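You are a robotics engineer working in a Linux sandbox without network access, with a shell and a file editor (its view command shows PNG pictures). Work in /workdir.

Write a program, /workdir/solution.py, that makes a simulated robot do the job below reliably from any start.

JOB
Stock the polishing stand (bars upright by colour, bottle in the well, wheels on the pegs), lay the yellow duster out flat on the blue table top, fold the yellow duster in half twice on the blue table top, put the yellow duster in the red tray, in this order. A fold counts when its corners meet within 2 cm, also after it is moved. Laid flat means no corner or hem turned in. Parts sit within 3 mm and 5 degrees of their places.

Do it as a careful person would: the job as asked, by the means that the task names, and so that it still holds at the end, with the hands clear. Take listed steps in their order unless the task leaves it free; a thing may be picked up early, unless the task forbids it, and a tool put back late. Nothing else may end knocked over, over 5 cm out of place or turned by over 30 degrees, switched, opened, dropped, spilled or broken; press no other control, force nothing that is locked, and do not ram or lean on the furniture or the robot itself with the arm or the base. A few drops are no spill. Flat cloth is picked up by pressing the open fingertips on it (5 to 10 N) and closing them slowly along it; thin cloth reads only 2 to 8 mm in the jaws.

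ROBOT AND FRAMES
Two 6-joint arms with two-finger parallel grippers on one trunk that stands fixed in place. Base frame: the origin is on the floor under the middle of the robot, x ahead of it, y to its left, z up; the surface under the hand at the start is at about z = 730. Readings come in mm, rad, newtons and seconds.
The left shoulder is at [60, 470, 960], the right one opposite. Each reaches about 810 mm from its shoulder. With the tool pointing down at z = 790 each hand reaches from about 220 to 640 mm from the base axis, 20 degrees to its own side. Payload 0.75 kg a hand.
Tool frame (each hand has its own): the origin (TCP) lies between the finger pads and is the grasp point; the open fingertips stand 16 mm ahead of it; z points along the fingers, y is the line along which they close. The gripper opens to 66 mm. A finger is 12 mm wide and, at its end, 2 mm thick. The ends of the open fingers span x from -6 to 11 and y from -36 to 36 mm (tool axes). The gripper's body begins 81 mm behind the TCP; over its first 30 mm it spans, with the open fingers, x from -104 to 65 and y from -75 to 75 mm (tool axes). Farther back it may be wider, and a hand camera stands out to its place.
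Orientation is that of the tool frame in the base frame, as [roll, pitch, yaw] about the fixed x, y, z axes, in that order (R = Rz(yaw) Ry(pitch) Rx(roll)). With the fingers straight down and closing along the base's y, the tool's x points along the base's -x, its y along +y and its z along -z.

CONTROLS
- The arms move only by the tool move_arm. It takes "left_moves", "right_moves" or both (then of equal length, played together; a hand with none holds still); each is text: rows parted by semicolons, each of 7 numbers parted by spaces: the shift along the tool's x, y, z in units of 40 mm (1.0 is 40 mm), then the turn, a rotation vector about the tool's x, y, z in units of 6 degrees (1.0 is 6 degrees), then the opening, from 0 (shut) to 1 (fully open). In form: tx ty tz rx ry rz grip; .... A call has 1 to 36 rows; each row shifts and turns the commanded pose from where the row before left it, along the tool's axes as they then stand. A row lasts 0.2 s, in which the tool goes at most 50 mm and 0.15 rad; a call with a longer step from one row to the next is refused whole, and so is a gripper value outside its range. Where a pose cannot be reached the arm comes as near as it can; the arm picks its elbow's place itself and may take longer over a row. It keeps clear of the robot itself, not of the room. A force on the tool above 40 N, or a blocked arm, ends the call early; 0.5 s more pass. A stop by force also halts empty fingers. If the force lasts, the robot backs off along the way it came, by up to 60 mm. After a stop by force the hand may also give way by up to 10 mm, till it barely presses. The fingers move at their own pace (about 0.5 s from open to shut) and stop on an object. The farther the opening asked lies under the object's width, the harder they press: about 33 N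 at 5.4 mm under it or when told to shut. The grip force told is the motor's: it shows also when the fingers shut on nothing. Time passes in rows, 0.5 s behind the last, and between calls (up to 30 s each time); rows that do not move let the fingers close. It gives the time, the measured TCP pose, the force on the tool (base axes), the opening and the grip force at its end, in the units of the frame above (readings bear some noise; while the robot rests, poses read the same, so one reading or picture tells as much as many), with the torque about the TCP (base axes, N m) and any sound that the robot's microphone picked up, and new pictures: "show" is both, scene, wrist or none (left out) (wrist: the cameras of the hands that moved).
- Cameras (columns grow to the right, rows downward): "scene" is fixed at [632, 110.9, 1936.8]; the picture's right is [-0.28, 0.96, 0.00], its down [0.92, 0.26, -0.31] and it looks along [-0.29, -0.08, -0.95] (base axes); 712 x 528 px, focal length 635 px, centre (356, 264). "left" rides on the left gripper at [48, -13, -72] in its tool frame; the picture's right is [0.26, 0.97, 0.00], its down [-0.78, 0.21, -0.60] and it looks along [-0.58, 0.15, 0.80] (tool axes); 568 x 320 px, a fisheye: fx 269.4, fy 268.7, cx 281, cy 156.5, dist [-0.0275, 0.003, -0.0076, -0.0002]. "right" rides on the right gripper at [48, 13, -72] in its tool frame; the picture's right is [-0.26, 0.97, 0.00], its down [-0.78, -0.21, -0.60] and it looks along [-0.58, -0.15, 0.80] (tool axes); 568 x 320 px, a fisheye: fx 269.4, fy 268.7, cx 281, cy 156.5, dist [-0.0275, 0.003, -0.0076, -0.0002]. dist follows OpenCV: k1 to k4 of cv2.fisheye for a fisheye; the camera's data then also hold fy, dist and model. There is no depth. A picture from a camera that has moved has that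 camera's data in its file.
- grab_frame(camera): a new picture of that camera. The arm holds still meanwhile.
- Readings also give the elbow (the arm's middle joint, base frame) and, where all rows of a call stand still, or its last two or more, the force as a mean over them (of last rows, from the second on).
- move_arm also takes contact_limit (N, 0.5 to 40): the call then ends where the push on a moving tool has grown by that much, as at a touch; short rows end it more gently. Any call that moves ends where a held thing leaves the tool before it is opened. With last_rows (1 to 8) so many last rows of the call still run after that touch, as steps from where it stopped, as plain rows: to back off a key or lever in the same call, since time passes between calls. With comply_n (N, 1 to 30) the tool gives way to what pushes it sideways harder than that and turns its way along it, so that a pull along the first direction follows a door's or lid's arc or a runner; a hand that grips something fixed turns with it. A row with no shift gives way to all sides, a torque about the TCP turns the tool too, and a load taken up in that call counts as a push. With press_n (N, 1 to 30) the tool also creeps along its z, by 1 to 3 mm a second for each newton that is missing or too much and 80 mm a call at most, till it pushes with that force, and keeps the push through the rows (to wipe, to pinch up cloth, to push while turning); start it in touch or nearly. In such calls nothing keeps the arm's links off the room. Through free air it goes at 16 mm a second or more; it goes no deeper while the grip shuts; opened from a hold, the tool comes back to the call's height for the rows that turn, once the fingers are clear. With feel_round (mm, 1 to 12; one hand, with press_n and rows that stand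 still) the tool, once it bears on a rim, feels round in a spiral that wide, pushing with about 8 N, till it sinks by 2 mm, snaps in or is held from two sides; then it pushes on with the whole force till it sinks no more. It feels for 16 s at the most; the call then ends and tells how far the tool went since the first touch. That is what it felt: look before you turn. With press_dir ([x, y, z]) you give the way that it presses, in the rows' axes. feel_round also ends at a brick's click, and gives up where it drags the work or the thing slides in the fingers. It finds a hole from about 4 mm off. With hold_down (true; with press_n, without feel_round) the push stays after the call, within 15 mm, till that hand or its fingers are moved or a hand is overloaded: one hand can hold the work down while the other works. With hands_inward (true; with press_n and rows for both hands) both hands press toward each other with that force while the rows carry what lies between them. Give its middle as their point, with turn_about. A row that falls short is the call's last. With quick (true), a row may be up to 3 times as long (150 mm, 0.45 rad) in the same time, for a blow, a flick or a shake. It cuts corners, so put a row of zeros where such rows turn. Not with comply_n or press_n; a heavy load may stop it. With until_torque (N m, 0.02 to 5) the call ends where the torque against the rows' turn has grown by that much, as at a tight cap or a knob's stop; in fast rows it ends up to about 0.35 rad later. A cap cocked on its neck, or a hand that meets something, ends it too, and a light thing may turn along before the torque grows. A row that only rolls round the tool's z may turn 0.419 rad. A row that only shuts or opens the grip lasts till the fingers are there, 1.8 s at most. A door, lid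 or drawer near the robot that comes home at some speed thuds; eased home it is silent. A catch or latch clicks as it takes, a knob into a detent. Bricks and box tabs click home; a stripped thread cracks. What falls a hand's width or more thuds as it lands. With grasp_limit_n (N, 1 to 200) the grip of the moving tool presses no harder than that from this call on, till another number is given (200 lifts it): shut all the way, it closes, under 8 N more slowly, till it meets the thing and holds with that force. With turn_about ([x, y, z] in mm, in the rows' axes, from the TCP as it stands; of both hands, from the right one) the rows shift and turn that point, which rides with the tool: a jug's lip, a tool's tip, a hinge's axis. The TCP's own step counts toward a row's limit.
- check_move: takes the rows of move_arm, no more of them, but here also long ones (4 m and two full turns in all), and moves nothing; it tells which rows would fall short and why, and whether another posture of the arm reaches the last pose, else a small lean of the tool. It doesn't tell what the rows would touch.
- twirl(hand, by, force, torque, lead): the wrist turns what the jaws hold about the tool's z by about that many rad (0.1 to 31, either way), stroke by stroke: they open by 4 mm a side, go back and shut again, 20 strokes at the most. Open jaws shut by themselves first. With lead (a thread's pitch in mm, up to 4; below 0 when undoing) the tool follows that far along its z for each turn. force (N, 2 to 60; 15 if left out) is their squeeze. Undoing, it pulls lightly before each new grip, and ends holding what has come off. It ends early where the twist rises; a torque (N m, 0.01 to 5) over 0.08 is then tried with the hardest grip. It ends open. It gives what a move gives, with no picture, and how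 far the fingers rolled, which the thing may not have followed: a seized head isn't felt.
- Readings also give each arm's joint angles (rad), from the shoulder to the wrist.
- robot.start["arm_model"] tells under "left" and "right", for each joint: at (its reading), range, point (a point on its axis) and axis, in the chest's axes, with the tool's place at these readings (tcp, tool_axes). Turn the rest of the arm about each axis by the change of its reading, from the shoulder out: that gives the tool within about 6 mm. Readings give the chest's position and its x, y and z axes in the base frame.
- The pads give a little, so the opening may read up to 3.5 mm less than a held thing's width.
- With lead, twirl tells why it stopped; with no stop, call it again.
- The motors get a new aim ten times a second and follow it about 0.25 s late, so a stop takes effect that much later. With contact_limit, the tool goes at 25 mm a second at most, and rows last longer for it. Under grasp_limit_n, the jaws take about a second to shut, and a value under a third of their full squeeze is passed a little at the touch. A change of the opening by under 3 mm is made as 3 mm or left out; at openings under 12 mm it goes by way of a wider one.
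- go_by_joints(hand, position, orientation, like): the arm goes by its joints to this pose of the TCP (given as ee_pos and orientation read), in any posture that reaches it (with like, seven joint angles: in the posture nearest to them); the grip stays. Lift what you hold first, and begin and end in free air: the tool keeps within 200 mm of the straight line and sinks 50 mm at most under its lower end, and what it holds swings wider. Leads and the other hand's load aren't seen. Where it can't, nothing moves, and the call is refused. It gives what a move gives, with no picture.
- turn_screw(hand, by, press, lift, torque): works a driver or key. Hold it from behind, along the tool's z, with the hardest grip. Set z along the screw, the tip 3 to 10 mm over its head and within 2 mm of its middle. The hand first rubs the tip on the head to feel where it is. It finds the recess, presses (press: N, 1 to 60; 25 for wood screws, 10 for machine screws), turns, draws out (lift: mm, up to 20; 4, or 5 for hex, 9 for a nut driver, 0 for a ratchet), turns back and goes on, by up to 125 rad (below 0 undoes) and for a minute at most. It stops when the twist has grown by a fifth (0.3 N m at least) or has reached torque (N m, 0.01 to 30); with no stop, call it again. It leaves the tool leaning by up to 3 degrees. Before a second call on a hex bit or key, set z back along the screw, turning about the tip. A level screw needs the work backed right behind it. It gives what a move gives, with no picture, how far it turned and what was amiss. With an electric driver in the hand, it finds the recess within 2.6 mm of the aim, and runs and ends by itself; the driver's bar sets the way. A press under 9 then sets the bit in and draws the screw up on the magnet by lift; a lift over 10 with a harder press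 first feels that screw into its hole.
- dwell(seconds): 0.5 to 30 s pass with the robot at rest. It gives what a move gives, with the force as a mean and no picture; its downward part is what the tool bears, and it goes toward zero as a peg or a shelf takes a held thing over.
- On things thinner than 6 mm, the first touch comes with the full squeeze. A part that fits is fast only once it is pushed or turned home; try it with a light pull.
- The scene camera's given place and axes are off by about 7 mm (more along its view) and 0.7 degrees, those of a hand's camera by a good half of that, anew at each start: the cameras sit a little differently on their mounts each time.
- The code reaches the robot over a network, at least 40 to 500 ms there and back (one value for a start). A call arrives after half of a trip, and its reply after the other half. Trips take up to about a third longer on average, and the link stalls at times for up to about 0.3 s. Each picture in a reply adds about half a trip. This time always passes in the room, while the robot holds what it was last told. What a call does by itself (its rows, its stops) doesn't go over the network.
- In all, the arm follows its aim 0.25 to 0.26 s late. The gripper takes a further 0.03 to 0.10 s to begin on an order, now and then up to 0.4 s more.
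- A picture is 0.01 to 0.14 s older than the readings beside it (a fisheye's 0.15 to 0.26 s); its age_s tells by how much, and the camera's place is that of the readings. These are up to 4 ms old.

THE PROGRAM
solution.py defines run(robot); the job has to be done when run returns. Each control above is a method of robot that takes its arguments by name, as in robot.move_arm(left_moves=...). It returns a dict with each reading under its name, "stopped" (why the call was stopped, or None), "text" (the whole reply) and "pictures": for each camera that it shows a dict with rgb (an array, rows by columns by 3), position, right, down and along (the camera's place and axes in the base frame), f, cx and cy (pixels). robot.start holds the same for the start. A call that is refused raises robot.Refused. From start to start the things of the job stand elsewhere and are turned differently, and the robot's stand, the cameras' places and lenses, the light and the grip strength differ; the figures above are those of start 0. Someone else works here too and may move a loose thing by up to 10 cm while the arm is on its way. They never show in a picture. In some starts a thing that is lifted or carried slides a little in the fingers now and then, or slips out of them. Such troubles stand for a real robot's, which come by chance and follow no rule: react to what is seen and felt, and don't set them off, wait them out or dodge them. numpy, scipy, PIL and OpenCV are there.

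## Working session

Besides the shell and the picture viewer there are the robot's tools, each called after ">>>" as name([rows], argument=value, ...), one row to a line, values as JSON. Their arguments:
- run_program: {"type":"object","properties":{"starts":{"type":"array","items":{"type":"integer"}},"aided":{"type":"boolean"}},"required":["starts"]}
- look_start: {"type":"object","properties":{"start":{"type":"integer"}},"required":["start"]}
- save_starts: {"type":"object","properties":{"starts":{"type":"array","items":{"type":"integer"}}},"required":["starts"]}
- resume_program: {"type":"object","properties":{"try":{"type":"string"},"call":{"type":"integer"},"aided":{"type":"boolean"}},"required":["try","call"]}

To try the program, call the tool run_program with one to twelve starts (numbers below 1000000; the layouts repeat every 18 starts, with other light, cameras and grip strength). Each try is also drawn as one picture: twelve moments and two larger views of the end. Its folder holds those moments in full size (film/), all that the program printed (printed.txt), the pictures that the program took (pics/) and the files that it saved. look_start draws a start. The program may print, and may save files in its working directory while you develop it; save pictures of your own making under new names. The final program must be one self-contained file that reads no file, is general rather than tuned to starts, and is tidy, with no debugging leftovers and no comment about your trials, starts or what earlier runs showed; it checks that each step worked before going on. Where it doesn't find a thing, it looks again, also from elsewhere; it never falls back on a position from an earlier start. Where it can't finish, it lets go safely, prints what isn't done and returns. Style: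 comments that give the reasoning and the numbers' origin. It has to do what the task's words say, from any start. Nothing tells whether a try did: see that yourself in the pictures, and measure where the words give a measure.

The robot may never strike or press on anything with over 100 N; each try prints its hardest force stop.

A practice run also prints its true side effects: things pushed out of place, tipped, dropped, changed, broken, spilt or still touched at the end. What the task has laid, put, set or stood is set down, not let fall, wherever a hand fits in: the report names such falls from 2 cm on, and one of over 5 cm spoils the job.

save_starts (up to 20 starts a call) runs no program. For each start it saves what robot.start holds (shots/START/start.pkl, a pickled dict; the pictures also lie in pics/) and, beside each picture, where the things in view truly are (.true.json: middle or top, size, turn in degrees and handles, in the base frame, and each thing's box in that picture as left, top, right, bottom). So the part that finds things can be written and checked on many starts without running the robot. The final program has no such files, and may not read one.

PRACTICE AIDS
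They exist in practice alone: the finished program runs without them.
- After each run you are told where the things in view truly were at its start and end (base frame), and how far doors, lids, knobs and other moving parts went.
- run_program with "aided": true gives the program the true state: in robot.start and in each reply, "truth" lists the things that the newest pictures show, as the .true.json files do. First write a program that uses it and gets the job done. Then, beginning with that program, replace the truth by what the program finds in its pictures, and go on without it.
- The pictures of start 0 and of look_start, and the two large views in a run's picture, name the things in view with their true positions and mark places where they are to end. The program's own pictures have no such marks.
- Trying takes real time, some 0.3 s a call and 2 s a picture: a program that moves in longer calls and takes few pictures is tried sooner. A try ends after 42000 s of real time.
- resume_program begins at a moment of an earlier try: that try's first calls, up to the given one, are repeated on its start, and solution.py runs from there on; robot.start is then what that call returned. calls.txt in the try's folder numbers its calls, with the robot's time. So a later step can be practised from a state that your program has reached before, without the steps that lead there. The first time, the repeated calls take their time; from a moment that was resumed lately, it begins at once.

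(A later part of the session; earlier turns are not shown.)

```bash
cd /workdir && cat src/60_hands.py src/10_arm.py
```

```text
# ---------------------------------------------------------------- pinching and carrying cloth

PINCH = np.array([TIP_X, 0.0, TIP])     # where the fingertips meet, in the tool frame
SPAN = 36.0                             # the opening with which a pinch begins; from less the cloth slips out
PRESS = 6.0                             # N; with the joints' friction the fingertips then press about 9
TILTS = np.arange(-24, 79, 3) * DEG
# Corner points of what the hand has within the box of its body: bracket, rails, camera, wrist and fingers.
HAND_SHAPE = np.vstack([box_points(-104, 0, -42, 42, -111, -81), box_points(-28, 28, -75, 75, -111, -81),
                        box_points(30, 72, -34, 34, -110, -61), box_points(-45, 45, -45, 45, -260, -140),
                        box_points(-2, 9, -20, 20, TIP, TIP)])


class Lost(Exception):
    """A hand did not get the duster, or no longer has it."""


def tips_at(point, heading, lean=0.0, pitch=0.0, roll=0.0):
    """A hand with its fingertips at a point, and the ridge in its jaws along `heading`. The fingers swing from
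    straight down by `lean` along the ridge, which leaves the jaws level, and then by `pitch` to its left."""
    R = rot(pitch * rot_z(heading)[:, 0]) @ hand_turn(heading, lean) @ rot_z(-roll)
    return Pose(point - R @ PINCH, R)


def reaching(arm, point, heading, least=-np.inf, roll=0.0):
    """Such poses for each of the TILTS in the arm's plane, with no less lean than `least`."""
    off = bearing(arm, point) - heading
    leans = np.maximum(least, np.arcsin(np.sin(TILTS) * np.cos(off)))
    pitches = np.arctan(np.tan(TILTS) * np.sin(off))
    return [tips_at(point, heading, lean, pitch, roll) for lean, pitch in zip(leans, pitches)]


def least_lean(apart):
    """Hands that face each other have to lean apart by so much, or their brackets meet."""
    return min(36 * DEG, (255 - apart) * 0.22 * DEG)


def tips(arm):
    return arm.pose(PINCH)


def holding(arm):
    return 0.8 < arm.width < 16         # empty jaws read 0, a pinch of the duster 2 and more


def closing(span, step):
    """Openings, one for each row, that shut the jaws slowly. They take no small steps under 12 mm."""
    return np.r_[np.linspace(span, 13, int(span / step) - 1)[1:], 0, 0]


def angle_of(way):
    return np.arctan2(way[1], way[0])


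def left_of(way):
    return np.array([-way[1], way[0]])


def bearing(arm, point):
    """The heading from the shoulder to a point: leaning this way lengthens the reach most."""
    return angle_of(point[:2] - arm.shoulder[:2])


def skid(arm, point):
    """How far a hand slides outward as it presses there and its soft joints give: 5 mm at a reach of 650."""
    out = (point - arm.shoulder) * (1, 1, 0) / 650
    return 5.5 * out * norm(out)


def heading_of(pose):
    """The heading that a hand has when it is set upright by the shortest turn."""
    axis = np.cross(pose.R[:, 2], -UP)
    return angle_of(-rot(unit(axis) * np.arctan2(norm(axis), -pose.R[2, 2])) @ pose.R[:, 0])


def hands_gaps(lefts, rights):
    """The gap between the hands for each pair of these poses: the widest slab that fits between them."""
    yaw = angle_of(lefts[0](PINCH) - rights[0](PINCH))
    normals = np.array([(rot_z(yaw + turn * DEG) @ rot_y(tilt * DEG))[:, 0]
                        for turn in (-30, 0, 30) for tilt in range(-45, 46, 15)]).T
    left, right = (np.array([pose(HAND_SHAPE) for pose in poses]) @ normals for poses in (lefts, rights))
    return (left.min(1)[:, None] - right.max(1)).max(2)


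def forearm_gap(arm, pose, other):
    """How near the other hand, at its pose, is to the axis of this arm's forearm."""
    return norm(np.linspace(*arm.joints_at(arm.solve(pose)), 12)[:, None] - other(HAND_BODY)).min()


def paced(stations, speed):
    """One row of numbers for each row of a move through these stations."""
    lengths = np.r_[0, np.cumsum(norm(np.diff(stations, axis=0)) + 1e-3)]
    marks = lengths[-1] * np.r_[0, eased(lengths[-1] / speed)]
    return np.array([np.interp(marks, lengths, column) for column in np.transpose(stations)]).T


def flinging(end, way, start, run, length):
    """The points, one for each row, at which the fingertips fling out what hangs `length` below them, and lay it down.

    Let straight down, its lower end would as likely turn under as not. So the hands go along `way` for half of its
    swing, from `start` to `run` beyond the `end`, and drop as it whips out ahead of them. Then they draw it back, slowly
    lest it slide on. The numbers are those that opened the worst curled ends in a model of a hanging chain.
    """
    low = 0.54 * length
    swing = [(start, length + 40), (0.47 * start + 0.53 * run, length + 22), (run, length + 40), (run - 32, min(length, low + 122))]
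    drag = paced([(run - 46, low), (0.56 * (run - 46), 0.8 * low), (0.24 * (run - 46), 0.45 * low), (8, 24), (0, 9)], 28)
    return [at(end + step * way, height) for step, height in [*swing, *drag]]


class Pincher(Stocker):
    rolls = None                        # by how much each hand, as it pinched, was turned from facing the other

    def carried(self, arm, options, quick_rows):
        """A path through one of each row's poses: it tilts the hand as little and as smoothly as the reach and
        the things around allow. The first row of `options` is where the hand stands."""
        offs = np.array([rotvec(arm.pose.R @ pose.R.T) for pose in options[0]])
        first = np.argmin(norm(offs))
        columns, body = self.obstacles(), hand_points(8)
        change, calm_rows = np.abs(TILTS - TILTS[:, None]), len(options) - 1 - quick_rows
        totals, rows, choices, joints = 9 * change[first], [], [], []
        for k, poses in enumerate(options[1:], 1):
            askew = rot(offs[first] * max(0.0, 1 - k / max(12, 0.6 * calm_rows)))     # what the hand is turned otherwise goes out on the way
            rows.append([Pose(pose(PINCH) - askew @ pose.R @ PINCH, askew @ pose.R) for pose in poses])
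            joints.append(np.array([arm.solve(pose) for pose in rows[-1]]))
            rooms = np.minimum(joints[-1] - arm.low, arm.high - joints[-1]).min(1)
            gaps = np.array([min(columns.clearance(pose(body)), pose(HAND_BODY)[:, 2].min() - TABLE_Z) for pose in rows[-1]])
            steps = change + 99 * (change > (7 if k <= calm_rows else 19) * DEG)
            if k > calm_rows:           # a joint turns 0.4 rad in a row; for more, the row lasts longer
                steps = steps + 20 * (np.abs(joints[-1][:, None] - joints[-2]).max(2) - 0.36).clip(0)
            choices.append((totals + steps).argmin(1))
            totals = (totals + steps).min(1) + 0.3 * np.abs(TILTS) + 100 * (0.05 - rooms).clip(0) + 0.3 * (15 - gaps).clip(0)
            totals += (0.75 - joints[-1][:, 2]).clip(0)     # with the elbow bent less, under 2 cm of reach are left
        path, k = [], totals.argmin()
        for poses, choice in zip(rows[::-1], choices[::-1]):
            path.insert(0, poses[k])
            k = choice[k]
        gap, room = min(columns.clearance(pose(body)) for pose in path), min(arm.room(pose) for pose in path)  # dbg
        if gap < 8 or room < 0: note("CARRY TIGHT", arm.name, gap, room)  # dbg
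        return path

    def carry(self, arm, points, heading=None, speed=22.0, fling=()):
        """Take the fingertips through the points, and then through those of a `fling`, one in each row.
        By the last of the former the hand is turned to `heading`, or else in line with the arm."""
        points = paced([tips(arm), *points], speed)
        near, far = bearing(arm, points[0]), bearing(arm, points[-1])
        headings = np.linspace(near + wrap(heading_of(arm.pose) - near),
                               far + (0.0 if heading is None else wrap(heading - far)), len(points))
        rows = [*zip(points, headings), *((point, headings[-1]) for point in fling)]
        self.bear({arm: self.carried(arm, [reaching(arm, *row) for row in rows], len(fling))}, len(fling))

    def carry_both(self, middles, apart, speed=22.0, toe=0.0, fling=(), slope=0.0):
        """The same for the middle between both hands' fingertips. By the second point the hands are so far apart
        and side by side, the line between them rising to the left by the angle `slope`. With `toe` they turn
        the ends of what they hold away from the robot."""
        left, right = tips(self.left), tips(self.right)
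        undone = np.maximum(0.0, 1 - np.arange(len(middles) + 1) / 2)
        yaws, spans = undone * wrap(angle_of(left - right) - np.pi / 2), apart + undone * (norm(left - right) - apart)
        slopes = slope + undone * (np.arcsin(unit(left - right)[2]) - slope)
        stations = [*paced(np.c_[[(left + right) / 2, *middles], 200 * yaws, slopes, spans], speed),     # a turn counts 200 mm a rad
                    *((*point, 0.0, slope, apart) for point in fling)]
        paths = {arm: self.carried(arm, [
            reaching(arm, (x, y, z) + side * span / 2 * rot_z(turn / 200) @ (0, np.cos(rise), np.sin(rise)), turn / 200 - side * np.pi / 2,
                     least_lean(span), self.rolls[arm.name] - side * toe)
            for x, y, z, turn, rise, span in stations], len(fling))
            for arm, side in zip(self.arms, (1, -1))}
        gap = min(hands_gaps([a], [b]).min() for a, b in zip(*paths.values()))  # dbg
        if gap < 10: note("HANDS TIGHT", gap)  # dbg
        self.bear(paths, len(fling))

    def bear(self, paths, quick_rows=0):
        """Play paths, their last rows in a quick call, and make sure that the hands still hold."""
        count = len(next(iter(paths.values()))) - quick_rows
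        for part, options in [(slice(count), {})] + [(slice(count, None), {"quick": True})] * (quick_rows > 0):
            if self.play({arm: path[part] for arm, path in paths.items()}, **options):
                raise Lost
            self.check_hold(*paths)

    def check_hold(self, *arms):
        if not all(holding(arm) for arm in arms):
            raise Lost

    def pinch_options(self, arm, spot, along, turns, span):
        """(cost, pose) for the ways to pinch at a spot, with the ridge turned from the direction `along` by
        one of `turns`. Upright and unturned is best."""
        columns, points, ahead = self.obstacles(), hand_points(span), bearing(arm, spot)
        options = []
        for turn, flip in itertools.product(np.multiply(turns, DEG), (0, np.pi)):
            heading = angle_of(along) + turn + flip
            off = abs(wrap(heading - ahead))
            for lean in np.arange(-36, 37, 6) * DEG if off < 150 * DEG else ():
                pose = tips_at(at(spot, 0), heading, lean)
                if min(arm.room(pose), arm.room(hovering(pose, 75))) > 0.02:
                    gap = min(columns.clearance(pose(points)), columns.clearance(hovering(pose, 75)(points)))
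                    if gap > 4:
                        options.append((1.5 * abs(lean) + lean ** 2 + abs(turn) + 0.25 * off - min(gap, 20) / 20, pose))
        return options

    def pinch_pose(self, arm, spot, along, turns=(0,), span=SPAN):
        """The best of those poses, or None."""
        options = self.pinch_options(arm, spot, along, turns, span)
        return min(options, key=lambda option: option[0], default=(0, None))[1]

    def best_pair(self, lefts, rights):
        """Of both hands' options, the cheapest pair (cost, left pose, right pose) that leaves room between the
        hands, and with which the wrists can turn till the hands are side by side; or None."""
        if not lefts or not rights:
            return None
        turn = wrap(np.pi / 2 - angle_of(lefts[0][1](PINCH) - rights[0][1](PINCH)))
        costs = [np.array([cost + 99 * (abs(wrap(heading_of(pose) - bearing(arm, pose.p)) + turn) > 145 * DEG)
                           for cost, pose in options]) for arm, options in zip(self.arms, (lefts, rights))]
        lefts, rights = ([pose for _, pose in options] for options in (lefts, rights))
        totals = costs[0][:, None] + costs[1] + 99 * (hands_gaps(lefts, rights) < 15) + abs(turn) / 2
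        for i, k in zip(*np.unravel_index(totals.argsort(axis=None), totals.shape)):
            if totals[i, k] > 50 or abs(turn) > 112 * DEG:
                return None
            # Closer than 65 mm the robot takes the arms to meet.
            if min(forearm_gap(self.left, lefts[i], rights[k]), forearm_gap(self.right, rights[k], lefts[i])) > 70:
                return totals[i, k], lefts[i], rights[k]
        return None

    def pinch_both(self, left, right, span=SPAN, together=False):
        """Pinch at both poses, the nearer one first, since the other arm reaches over it. Returns their distance.

        Closing `together`, both hands press before either draws the duster out of shape.
        """
        facing = angle_of(left(PINCH) - right(PINCH))
        self.rolls = {"left": heading_of(left) - facing - np.pi, "right": heading_of(right) - facing}
        for arm, pose in sorted(zip(self.arms, (left, right)), key=lambda pair: pair[1].p[0]):
            if together:
                self.touch(arm, pose.moved(-skid(arm, pose.p)), span, PRESS)
            else:
                self.pinch(arm, pose, span)
        if together:
            # Meanwhile they draw apart a little, or the ridge between them would come out crooked.
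            rows = {arm: [(side * 0.6 * rot_z(facing)[:, 0], np.zeros(3), width, arm.side) for width in closing(span, 5)]
                    for arm, side in zip(self.arms, (1, -1))}
            if self.send(rows, {"grasp_limit_n": 200}):
                self.hold_still({arm: 0 for arm in self.arms}, 2)       # the ridge shifting in the jaws can stop them
            note("pinched both", self.left.width, self.right.width)
            self.check_hold(*self.arms)
        return norm(tips(self.left) - tips(self.right))

    def touch(self, arm, pose, span, force):
        """Come down on the table at a pose, the fingers `span` apart."""
        if pose is None:
            raise Lost
        self.fly(arm, hovering(pose, 75), opening=span)
        self.go(arm, hovering(pose, 18), speed=15)
        self.play({arm: [pose.raised(9)]})
        self.press(arm, force, 8)
        note("pressed", arm.name, tips(arm), arm.pose.p - pose.p, arm.force, "heading", heading_of(pose) / DEG, "lean", np.arccos(min(1, -pose.R[2, 2])) / DEG)

    def stroke(self, arm, path, widths, force):
        """Go through a path on the table while the fingertips keep pressing."""
        self.play({arm: path}, {arm: widths}, pressing=True, press_n=force, press_dir=list(arm.aim_R.T @ -UP), grasp_limit_n=200)

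    def pinch(self, arm, pose, span=SPAN):
        """Press the open fingertips on the table at a pose and close them."""
        self.touch(arm, pose, span, PRESS)
        widths = closing(span, 6)
        self.stroke(arm, [arm.pose] * len(widths), widths, PRESS)
        note("pinched", arm.name, arm.pose.p - pose.p, arm.force, arm.width)
        self.check_hold(arm)

    def let_go(self, *arms):
        self.hold_still({arm: 24.0 for arm in arms}, 2)
        self.play({arm: line(arm.pose, hovering(arm.pose, FLIGHT), 15) for arm in arms})
# ---------------------------------------------------------------- arms

ROW_MM, ROW_RAD = 48.0, 0.145           # just under what a row may do


class Arm:
    """One arm. Its joint angles are taken in the right arm's sense and always with the elbow up."""

    def __init__(self, name, start):
        self.name = name
        model = start["arm_model"][name]
        points, chest = np.array(model["point"]), np.array([0.0, 0.0, start["chest position"][2]])
        upper = points[3] - points[1]
        self.shoulder = points[1] + chest
        self.upper, self.fore = norm(upper), norm(points[5] - points[3])
        self.hand = norm(np.array(model["tcp"]) - points[5])
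        self.crook = np.arctan2(norm(upper[:2]), upper[2]) - model["at"][1]
        ranges = np.delete(np.array(model["range"]), 2, axis=0)
        # Stay off the joints' ends, off the stretched elbow and off the straight wrist.
        self.low = np.maximum(ranges[:, 0] + 0.08, [-9, -9, self.crook + 0.27, -2.0, 0.2, -9])
        self.high = np.minimum(ranges[:, 1] - 0.06, [9, 9, 2.75, 2.0, 9, 9])
        self.senses = np.where([1, 0, 0, 1, 0, 1], -np.sign(self.shoulder[1]), 1)      # the left arm is the mirror image
        self.offset = np.zeros(6)       # true joint angles less their readings, found by calibration
        self.side = np.zeros(6)         # the way each joint last moved, -1 to 1
        self.slack = np.zeros(3)        # how far the aim lies inside what the hand presses on
        self.aim_R = DOWN.copy()        # rows are given in the commanded axes; they start straight down
        self.opening = FULL_OPEN
        self.read(start)

    def read(self, reply):
        turn = Rotation.from_euler("xyz", reply[self.name + "_orientation"]).as_matrix()
        self.read_pose = Pose(reply[self.name + "_ee_pos"], turn)
        self.read_q = self.solve(self.read_pose)
        self.strayed = np.abs(np.delete(reply[self.name + "_joint angles"], 2) * self.senses - self.read_q).max() > 0.4
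        self.width = reply[self.name + "_width"]
        self.force = np.array(reply[self.name + "_contact_force"])

    @property
    def q(self):
        return self.read_q + self.offset

    @property
    def pose(self):
        return self.forward(self.q)

    def joints_at(self, q):
        """Elbow and wrist."""
        heading = rot_z(q[0])
        elbow = self.shoulder + heading @ rot_y(q[1] + self.crook)[:, 2] * self.upper
        return elbow, elbow + heading @ rot_y(q[1] + q[2])[:, 2] * self.fore

    def forward(self, q):
        R = rot_z(q[0]) @ rot_y(q[1] + q[2]) @ rot_z(q[3]) @ rot_y(q[4]) @ rot_z(q[5])
        return Pose(self.joints_at(q)[1] + self.hand * R[:, 2], R)

    def solve(self, pose):
        """Joint angles for a tool pose; beyond its reach the arm comes out stretched."""
        w = pose.p - self.hand * pose.R[:, 2] - self.shoulder
        cos_bend = (w @ w - self.upper ** 2 - self.fore ** 2) / (2 * self.upper * self.fore)
        bend = np.arccos(np.clip(cos_bend, -1, 1))
        slope = np.arctan2(np.hypot(w[0], w[1]), w[2])
        slope -= np.arctan2(self.fore * np.sin(bend), self.upper + self.fore * np.cos(bend))
        heading = np.arctan2(w[1], w[0])
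        M = (rot_z(heading) @ rot_y(slope + bend)).T @ pose.R
        return np.array([heading, slope - self.crook, bend + self.crook, np.arctan2(M[1, 2], M[0, 2]),
                         np.arccos(np.clip(M[2, 2], -1, 1)), np.arctan2(M[2, 1], -M[2, 0])])

    def room(self, pose):
        """How far the joint nearest to its limit stays off it; below zero the pose is out of reach."""
        q = self.solve(pose)
        return min((q - self.low).min(), (self.high - q).min())

    def play(self, q):
        """How far friction leaves each joint behind its aim: half the gap between the step responses
        in the two directions. It grows with the load, so at the shoulder with the wrist's reach."""
        reach = norm((self.joints_at(q)[1] - self.shoulder)[:2])
        return np.array([2.2, 2.5 + 0.028 * reach, 4.0, 2.0, 2.0, 1.0]) * 1e-3

    def find_aim(self):
        """Reckon the commanded axes anew, since stops change them. Parked, the hand droops 22 mrad from them."""
        self.aim_R = rot(-0.022 * rot_z(self.q[0])[:, 1]) @ self.forward(self.read_q + self.play(self.q) * self.side).R

    def aims(self, path):
        """Poses to command so that the true hand runs through `path`, friction allowed for."""
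        last, side = self.q, self.side.copy()
        poses, sides = [self.forward(self.read_q + self.play(last) * side).moved(self.slack)], [side]
        for pose in path:
            q = np.clip(self.solve(pose), self.low - 0.05, self.high + 0.05)
            side = np.clip(side + (q - last) / 1e-3, -1, 1)     # a step of 2 mrad counts as a reversal
            poses.append(self.forward(q - self.offset + self.play(q) * side))
            sides.append(side)
            last = q
        return poses, sides

    def swing(self, goal, here=None, speed=34.0):
        """A path through free air: the TCP on a straight line, the wrist unwinding as its joints must."""
        here = here or self.pose
        q0, q1 = self.solve(here), self.solve(goal)

        def along(part):
            by_joints = self.forward(q0 + part * (q1 - q0))
            return Pose(here.p + part * (goal.p - here.p), by_joints.R)

        steps = [along(part) for part in np.linspace(0, 1, 9)]
        if min(self.room(pose) for pose in steps[1:-1]) < min(0.0, self.room(here)):
            def along(part):
                return self.forward(q0 + part * (q1 - q0))
            steps = [along(part) for part in np.linspace(0, 1, 9)]
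        return [along(part) for part in eased(rows_needed(steps, speed))]


def rows_needed(poses, speed):
    pairs = list(zip(poses, poses[1:]))
    return max(sum(norm(b.p - a.p) for a, b in pairs) / speed,
               sum(norm(rotvec(b.R @ a.R.T)) for a, b in pairs) / 0.11)


def eased(rows):
    """Fractions of a way that takes `rows` rows at full speed, with a soft start and stop."""
    count = int(np.ceil(rows + (1.5 if rows > 1 else 0.5)))
    index = np.arange(count) + 0.5
    pace = np.minimum(1.0, np.minimum(index, count - index) / 1.5)
    return np.cumsum(pace) / pace.sum()


def line(start, goal, speed=30.0):
    """A straight path, `speed` mm a row at the most."""
    return [start.toward(goal, part) for part in eased(rows_needed([start, goal], speed))]


def through(poses, speed=30.0):
    return [pose for a, b in zip(poses, poses[1:]) for pose in line(a, b, speed)]


class Mover:
    """Plays paths of true tool poses on the robot."""

    def __init__(self, robot):
        self.robot = robot
        self.left, self.right = Arm("left", robot.start), Arm("right", robot.start)
        self.arms = (self.left, self.right)

    def other(self, arm):
        return self.left if arm is self.right else self.right

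    def play(self, paths, openings=None, pressing=False, **options):
        """Run {arm: poses}. `openings` gives an arm one width, or one for each pose.

        With `pressing` the path ends against something. Returns why the robot stopped, or None.
        """
        count = max(len(path) for path in paths.values())
        tracks = {}
        for arm, path in paths.items():
            widths = list(np.atleast_1d((openings or {}).get(arm, arm.opening)))
            widths += widths[-1:] * (count - len(widths))
            tracks[arm] = (*arm.aims(list(path) + [path[-1]] * (count - len(path))), widths)
        rows = {arm: [] for arm in paths}
        for i in range(count):
            pieces = max(max(norm(aims[i + 1].p - aims[i].p) / ROW_MM,
                             norm(rotvec(aims[i + 1].R @ aims[i].R.T)) / ROW_RAD)
                         for aims, _, _ in tracks.values())
            pieces = int(pieces / (3 if options.get("quick") else 1)) + 1
            for arm, (aims, sides, widths) in tracks.items():
                step = ((aims[i + 1].p - aims[i].p) / pieces, rotvec(aims[i + 1].R @ aims[i].R.T) / pieces)
                rows[arm] += [(*step, widths[i], sides[i + 1])] * pieces
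        stopped = None
        for first in range(0, len(next(iter(rows.values()))), 36):
            stopped = self.send({arm: rows[arm][first:first + 36] for arm in paths}, options)
            if stopped:
                break
        for arm, path in paths.items():
            short = path[-1].p[2] - arm.pose.p[2]
            arm.slack = min(0.0, short) * UP if pressing and not stopped else np.zeros(3)
        return stopped

    def send(self, rows, options):
        texts, turns = {}, {}
        for arm, steps in rows.items():
            R, lines, turns[arm] = arm.aim_R, [], []
            for shift, turn, width, _ in steps:
                numbers = [*(R.T @ shift / 40), *(R.T @ turn / (6 * DEG)), np.clip(width / FULL_OPEN, 0, 1)]
                lines.append(" ".join("%.5f" % number for number in numbers))
                R = rot(turn) @ R
                turns[arm].append(R)
            texts[arm.name + "_moves"] = ";".join(lines)
        reply = self.robot.move_arm(**texts, **options)
        for arm in self.arms:
            arm.read(reply)
        for arm, steps in rows.items():
            done = -1
            if reply["stopped"]:
                words = reply["stopped"].replace(":", " ").replace(",", " ").split()
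                numbers = [int(b) for a, b in zip(words, words[1:]) if a == "row" and b.isdigit()]
                done = min(numbers[0], len(steps)) - 1 if numbers else -1
            arm.aim_R, arm.opening, arm.side = turns[arm][done], steps[done][2], steps[done][3]
            if "measured" in (reply["stopped"] or "") or norm(rotvec(arm.aim_R @ arm.read_pose.R.T)) > 5 * DEG:
                arm.aim_R = arm.read_pose.R     # the robot has taken its aim back to where it stands
        return reply["stopped"]

    def regain_posture(self, arm, goal):
        """Bring an arm whose elbow or wrist has flipped over to a goal in free air, in the posture that all plans assume."""
        q = arm.solve(goal)
        try:
            arm.read(self.robot.go_by_joints(hand=arm.name, position=goal.p.tolist(), like=np.insert(q * arm.senses, 2, 0).tolist(),
                                             orientation=Rotation.from_matrix(goal.R).as_euler("xyz").tolist()))
        except self.robot.Refused:
            return
        arm.aim_R, arm.slack = goal.R, np.zeros(3)

    def go(self, arm, *goals, speed=30.0, opening=None, **options):
        """Straight lines through the goals."""
        openings = None if opening is None else {arm: opening}
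        return self.play({arm: through([arm.pose, *goals], speed)}, openings, **options)

    def hold_still(self, openings, rows=1, **options):
        """Rows without motion, in which the fingers go to {arm: width, or one width for each row}."""
        steps = {arm: [(np.zeros(3), np.zeros(3), width, arm.side) for width in np.resize(widths, rows)]
                 for arm, widths in openings.items()}
        return self.send(steps, options)

    def press(self, arm, force, way):
        """Creep straight down, by about `way` mm, till the hand pushes with `force`."""
        rows = min(36, int(max(0.0, way) / 3.2) + 4)        # through the air it creeps 16 mm a second
        self.play({arm: [arm.pose.raised(-1.5)] * rows}, pressing=True,
                  press_n=force, press_dir=list(arm.aim_R.T @ -UP))

    def settle(self, goals, within=1.2, tries=3):
        """Correct what friction has left between the hands and their goals."""
        for _ in range(tries):
            off = {arm: [goal] for arm, goal in goals.items()
                   if norm((arm.pose.p - goal.p) * [1, 1, 0.5]) > within}
            if not off:
                return
            self.play(off)
```

```bash
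cd /workdir && cat dev/folds.py dev/main_g.py dev/main_k5.py b.sh dev/fq.sh; ls dev | tr '\n' ' '; ls runs | tail -20 2>/dev/null
```

```text
def rel(w, tag):
    w.release(); cloth = w.duster(); report(w, tag, cloth); return cloth
def G(**k): globals().update(k)
def peek(w, tag):
    if hasattr(w, 'rig'):
        w.rig.snap(); print('  ', tag, w.rig.s.corners().astype(int).tolist()); return
    if K.get('wrist'): w.look(w.right)
    w.look(); cloth_truth(w, tag); note('jaws', w.left.width, w.right.width)
def survey(w, cloth, tag='', high=110):
    middle, ahead, size = cloth.frame(); a = w.left; ns = []
    for k, (x, y) in enumerate(((45, 15), (45, -20), (45, -55))):
        pose = tips_at(at(middle + x * ahead + y * left_of(ahead), high), angle_of(ahead), -0 * DEG)
        w.fly(a, pose, opening=66) if not k else w.go(a, pose)
        ns.append(w.look(a).number)
    note('SURVEY', tag, ns)
def tc(w, tag):
    w.look(); t = true(w, 'yellow duster')[0]; c = np.array(t['own_corners']) - (0, 0, 730)
    d = norm(c[:, None] - c); 
    note(tag, 'TC', c.astype(int).tolist(), 'top %d' % (t['top_z'] - 730), 'd', np.round([d[0, 2], d[1, 3]]) if d[d > 0].min() > 120 else np.round(np.unique(d[(d > 0) & (d < 120)])[-2:])); return c
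def tug(w, c, k, pull=14, force=3):
    q = c.quad(); arm = w.left
    for end in q[[k, k - 2]]:
        out = unit(end - q.mean(0)); spots = [at(end + (s - 45) * out, 0) for s in np.linspace(0, pull, 5)]
        path = max(([tips_at(spot, bearing(arm, spot), lean * DEG) for spot in spots] for lean in (0, 8, -8, 16, -16, 24, -24, 32, 40)), key=lambda path: min(0.06, *map(arm.room, path)))
        w.touch(arm, path[0], 0, force)
        w.play({arm: [pose.moved(arm.pose.p + arm.slack - path[0].p) for pose in path[1:]]}, pressing=True)
        w.go(arm, arm.pose.raised(30), speed=6); w.let_go(arm); tc(w, 'tugged')
def drag(w, start, vec, force=3, thick=0, span=0):
    arm = w.left; spots = [at(start + s * vec, thick) for s in np.linspace(0, 1, int(norm(vec) / 5) + 1)]
    path = max(([tips_at(spot, bearing(arm, spot), lean * DEG) for spot in spots] for lean in (0, 8, -8, 16, -16, 24, -24, 32, 40)), key=lambda path: min(0.06, *map(arm.room, path)))
    w.touch(arm, path[0], span, force)
    w.play({arm: [pose.moved(arm.pose.p + arm.slack - path[0].p) for pose in path[1:]]}, pressing=True)
    w.go(arm, arm.pose.raised(30), speed=6); w.let_go(arm)
def f1r(w, cloth, over=34., x=322., run=160., up=25., spy=False, low=20):
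    _, ahead, _ = cloth.frame(); corners = cloth.quad()
    right, left = (corners[np.argsort(side * corners @ left_of(ahead))[:2]].mean(0) for side in (1, -1))
    across = unit(left - right); centre, width = cloth.chord((left + right) / 2, across, 24)
    pair = w.best_pair(*[w.pinch_options(arm, centre + (side * (width / 2 - 13) + 2) * across, across, (0,), SPINE_SPAN) for arm, side in zip(w.arms, (1, -1))])
    apart = w.pinch_both(*pair[1:], SPINE_SPAN, together=True) + np.clip(0.7 * (SIDE - width), 0, 6)
    w.raise_ridge(); hang = HALF - 13; end = np.array([x, w.lane[1] + over - HALF]); way = -X; slope = up / apart
    here = (tips(w.left) + tips(w.right)) / 2; start = end - run * way
    w.carry_both([at(here, 70), at(here, hang + 27 + up / 2), at(start, hang + 27 + up / 2), at(start, hang + 6 + up / 2)], apart, 15, slope=slope)
    note('tilts', [np.arccos(-a.pose.R[2, 2]) / DEG for a in w.arms])
    if spy: peek(w, 'hung')
    w.carry_both([at(end - step * way, max(low, height) + up / 2) for step, height in hang * DOUBLE_LAY], apart, 22, slope=slope)
    note('tilts', [np.arccos(-a.pose.R[2, 2]) / DEG for a in w.arms])
    if spy: peek(w, 'down')
    widths = np.array([13.0, 32.0, 50.0])
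    w.play({arm: [arm.pose.moved(np.r_[width / 2 * way, 0]) for width in widths] for arm in w.arms}, dict.fromkeys(w.arms, widths))
    w.play({arm: through([arm.pose, *(levelled(arm.pose, at(tips(arm)[:2] + 28 * way, height + up * (arm is w.left))) for height in (12, 70))], 10) for arm in w.arms})
def rimgrip(w, c, deep=15., pitch=45., gape=40., z=9., zc=27., side=6., spy=False):
    arm = w.left; m, ahead, size = c.frame(); left = left_of(ahead)
    mid, width = c.chord(m, ahead, 40); right = mid + ((c.chord(mid, left, 50)[0] - mid) @ left - c.chord(mid, left, 50)[1] / 2) * left
    hi = cloth_in(c.view, 28.); cm, length = hi.chord(mid + side * ahead, left, 24); end = cm + length / 2 * left
    em, ew = hi.chord(end - 25 * left, ahead, 12); rm, rw = c.chord(right + 30 * left, ahead, 15)
    note('end', end, 'overhang', end[1] - w.lane[1], 'right', right, 'widths', ew, width, rw, 'asides', (em - mid) @ ahead, (rm - mid) @ ahead)
    end = end + ((em - end) @ ahead + side) * ahead
    def P(d, width, h): q = tips_at(at(end - d * left, h), angle_of(ahead), 0, -pitch * DEG); return q.moved(width / 2 * upper_finger(q))
    note('clear', [round(w.obstacles().clearance(q(hand_points(k)))) for q, k in ((P(-12, gape, z), gape), (P(deep, gape, z), gape), (P(deep, 6, zc), 6))], 'room', arm.room(P(deep, gape, z)))
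    w.fly(arm, P(-12, gape, 80), opening=gape); w.go(arm, P(-12, gape, z + 3), P(deep, gape, z), speed=12)
    if spy: w.look(arm)
    widths = closing(gape, 7); w.play({arm: [P(deep, max(k, 6), zc + (z - zc) * max(0, k - 13) / (gape - 13)) for k in widths]}, {arm: widths}); note('flat grip', arm.width, tips(arm) - (0, 0, 730))
    if spy: w.look(arm); peek(w, 'held')
    w.goal = right + ((rm - right) @ ahead + side) * ahead + deep * left; w.left_way = left; w.L = HALF - deep; w.pitch = pitch
def ulay(w, R=128., over=0., low=20., speed=14, spy=False, p1=None, comb=24, cz=15):
    arm = w.left; left = w.left_way; O = w.goal + w.L * left; h = angle_of(left) / DEG - 90; off = tips(arm)[:2] - O; off = off - off @ left * left
    if p1 is None: p1 = max(p for p in range(-20, 46, 3) if arm.room(tips_at(at(w.goal - 25 * left, low), h * DEG, 0, p * DEG)) > 0.02)
    S = lambda a: (at(O + R * np.cos(a * DEG) * left + off * max(0, 1 - a / 70), R * np.sin(a * DEG) + 2.5 + 5 * a / 180), h, 0, np.interp(a, (0, 40, 90, 130, 180), (w.pitch, w.pitch, 0, -p1, -p1)))
    path = gliding(arm, [S(a) for a in (25, 45, 70, 90)], speed); note('room', min(map(arm.room, path)), 'p1', p1); w.bear({arm: path})
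    if spy: peek(w, 'apex')
    path = gliding(arm, [S(115), S(140), S(160), (at(w.goal - over * left, low), h, 0, -p1)], speed); note('room', min(map(arm.room, path)), w.obstacles().clearance(path[-1](hand_points(8))))
    w.bear({arm: path}); note('tips', tips(arm) - at(w.goal, 0))
    if spy: peek(w, 'down')
    upper, widths = upper_finger(arm.pose) if p1 > 3 else np.r_[left, 0], np.array([13.0, 20.0])
    w.play({arm: [arm.pose.moved(upper * width / 2) for width in widths]}, {arm: widths})
    out = np.r_[-left, 0]
    w.go(arm, arm.pose.moved(comb * out - (low - cz) * UP), arm.pose.moved((comb + 4) * out + 50 * UP), speed=10)
def fr(w, c, a={}, b={}, u={}, spy=True, tray=True):
    f1r(w, c, spy=spy, **a); c = rel(w, 'f1'); rimgrip(w, c, spy=spy, **b); ulay(w, spy=spy, **u); c = rel(w, 'f2')
    if tray: w.into_tray(c); c = rel(w, 'tray')
    return c
def edge(c, point, way, half=12):
    m, length = c.chord(point, way, half); return m + length / 2 * way
def rimgrip(w, c, inside=10., pitch=45., gape=40., z=9., zc=27., side=55., spy=False):
    arm = w.left; m, ahead, size = c.frame(); left = left_of(ahead)
    rim = m + (w.lane[1] - m[1]) / left[1] * left
    spot = edge(cloth_in(c.view, 29.), rim, ahead, 8) - side * ahead
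    right = edge(c, edge(c, m - 120 * left, ahead, 15) - side * ahead, -left, 40)
    note('spot', spot, 'right', right, 'overhang', SIDE - 2 - (spot - right) @ left)
    def P(d, width, h): q = tips_at(at(spot + d * left, h), angle_of(ahead), 0, -pitch * DEG); return q.moved(width / 2 * upper_finger(q))
    note('clear', [round(w.obstacles().clearance(q(hand_points(k)))) for q, k in ((P(45, gape, z), gape), (P(inside, gape, z), gape), (P(inside, 6, zc), 6))], 'room', arm.room(P(inside, gape, z)))
    w.fly(arm, P(45, gape, 80), opening=gape); w.go(arm, P(45, gape, z + 3), P(inside + 2, gape, z), speed=12); note('under', tips(arm) - P(inside + 2, gape, z)(PINCH))
    if spy: w.look(arm)
    widths = closing(gape, 7); w.play({arm: [P(inside, max(k, 6), zc + (z - zc) * max(0, k - 13) / (gape - 13)) for k in widths]}, {arm: widths}); note('flat grip', arm.width, tips(arm) - at(spot, 0))
    if spy: w.look(arm); peek(w, 'held')
    deep = SIDE - 2 - (tips(arm)[:2] - right) @ left; note('tips', tips(arm) - (0, 0, 730), 'deep', deep)
    w.goal = right + ((tips(arm)[:2] - spot) @ ahead) * ahead + deep * left; w.left_way = left; w.L = HALF - deep; w.pitch = pitch
def ulay(w, dR=-2., over=4., low=20., speed=14, spy=False, p1=None, comb=24, cz=15, sweep=8.):
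    arm = w.left; left = w.left_way; O = w.goal + w.L * left; h = angle_of(left) / DEG - 90; off = tips(arm)[:2] - O; off = off - off @ left * left; R = w.L + dR; ahead = -left_of(left)
    if p1 is None: p1 = max(p for p in range(-20, 46, 3) if arm.room(tips_at(at(w.goal - 25 * left, low), h * DEG, 0, p * DEG)) > 0.02)
    S = lambda a: (at(O + R * np.cos(a * DEG) * left + off * max(0, 1 - a / 70) + np.interp(a, (90, 150, 180), (0, sweep, sweep)) * ahead, R * np.sin(a * DEG) + 2.5 + 5 * a / 180), h, 0, np.interp(a, (0, 40, 90, 130, 180), (w.pitch, w.pitch, 0, -p1, -p1)))
    path = gliding(arm, [S(a) for a in (25, 45, 70, 90)], speed); note('room', min(map(arm.room, path)), 'p1', p1); w.bear({arm: path})
    if spy: peek(w, 'apex')
    path = gliding(arm, [S(115), S(140), S(160), (at(w.goal - over * left, low), h, 0, -p1)], speed); note('room', min(map(arm.room, path)), w.obstacles().clearance(path[-1](hand_points(8))))
    w.bear({arm: path}); note('tips', tips(arm) - at(w.goal, 0)); w.settle({arm: path[-1]}, 1.5, 2); note('tips', tips(arm) - at(w.goal, 0))
    if spy: w.look(arm); peek(w, 'down')
    upper, widths = upper_finger(arm.pose) if p1 > 3 else np.r_[left, 0], np.array([13.0, 20.0])
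    w.play({arm: [arm.pose.moved(upper * width / 2) for width in widths]}, {arm: widths})
    out = np.r_[-left, 0]
    w.go(arm, arm.pose.moved(comb * out - (low - cz) * UP), arm.pose.moved((comb + 4) * out + 50 * UP), speed=10)
import resource
PEEK = True
LIMIT = 62 * 60
_next = Spreader.next_move
def _limited(self, cloth, done):
    if time.time() - _STATE['w0'] > LIMIT: raise Failed('time')
    return _next(self, cloth, done)
Spreader.next_move = _limited
K['spy'] = True
def run(robot):
    path = resumed(robot)
    w = restore(Folder, robot, path) if path else Folder(Spy(robot))
    try:
        if not path:
            w.calibrate(); w.find_tray(w.look()); note('STOCKED', see_to_stand(w)); checkpoint(w)
        note('bed', w.bed, 'RSS', resource.getrusage(0).ru_maxrss // 1024)
        w.moves_left = 200
        while time.time() - _STATE['w0'] < LIMIT - 12 * 60:
            note('DUSTER', see_to_duster(w))
        note('STAND', see_to_stand(w), 'RSS', resource.getrusage(0).ru_maxrss // 1024)
    except Exception:
        note(traceback.format_exc())
def run(robot):
    w = restore(Folder, robot, resumed(robot))
    try:
        job = queued(); cloth = rel(w, 'start')
        exec(job, globals(), dict(w=w, c=cloth))
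    except Exception:
        note(traceback.format_exc()[-260:])
#!/bin/sh
cat dev/exp.py dev/folds.py dev/$1.py > /tmp/main.py && python3 build.py /tmp/main.py
#!/bin/sh
# compact fold log of a run
cd /workdir; for d in runs/$1_start*; do echo "## ${d#*start}"; grep -E '\] (= |LOST (fold|into)|Trace|overhang|grip |laid|SURVEY)' $d/out.txt | sed -E 's/ [0-9]+s [0-9]+w\]//; s/^\[//; s/, /,/g; s/fold_first/F1/; s/fold_second/F2/; s/into_tray/TR/; s/ fill 0?/ /; s/short /s/; s/\. +/ /g;s/\.\]/]/; s/^[0-9]+ (overhang|grip|laid)/\1/; s/overhang/oh/; s/([0-9]\.[0-9])[0-9]( |$)/\1\2/g; s/ +/ /g' | awk '/SURVEY/{next} /^(oh|grip)/{printf "%s ", $0; next}{print}'; done
80_fold_f2t.py __pycache__ ba0.py cam0.py chain.py debug.py dry.py emod.py exp.py exp_old.py fing.py fk.sh fl.sh folds.py folds_159.py folds_old.py folds_old2.py folds_old3.py folds_old4.py fq.sh hang.pkl hm.py hs.sh kin0.py last.sh lg.py lib.py loss.py main_c1.py main_c2.py main_cal.py main_d1.py main_d2.py main_d3.py main_d4.py main_e1.py main_e2.py main_e3.py main_e4.py main_f1.py main_fr.py main_g.py main_g1.py main_g2.py main_g3.py main_g4.py main_h.py main_h1.py main_h2.py main_h3.py main_k1.py main_k2.py main_k3.py main_k4.py main_k5.py main_p1.py main_p2.py main_p3.py main_s1.py main_w1.py o.sh o1.txt o2.txt off.py old_80_fold_142.py old_80_fold_152.py pin.py queue.txt raw.py rect.py rect2.py replay.py resume.txt see.sh seq.py sfit.pkl sfit.py surv163.pkl sv.py t1.py t10.py t11.py t12.py t13.py t14.py t15.py t16.py t17.py t18.py t19.py t2.py t20.py t21.py t22.py t23.py t24.py t25.py t26.py t27.py t28.py t29.py t3.py t30.py t31.py t32.py t33.py t34.py t35.py t36.py t4.py t40.py t41.py t42.py t43.py t44.py t45.py t46.py t47.py t48.py t5.py t50.py t51.py t52.py t6.py t60.py t61.py t62.py t63.py t64.py t7.py t70.py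 t8.py t80.py t81.py t82.py t83.py t84.py t85.py t86.py t87.py t88.py t89.py t9.py t90.py t91.py t92.py t93.py t94.py t95.py t96.py t97.py t98.py t99.py traymove.py tri.py tstat.py tv.py 155_start89
156_start89
157_start89
158_start89
159_start89
160_start89
161_start89
162_start89
163_start108
163_start109
163_start110
163_start111
163_start112
163_start113
163_start115
163_start116
163_start118
163_start120
163_start121
163_start123
```

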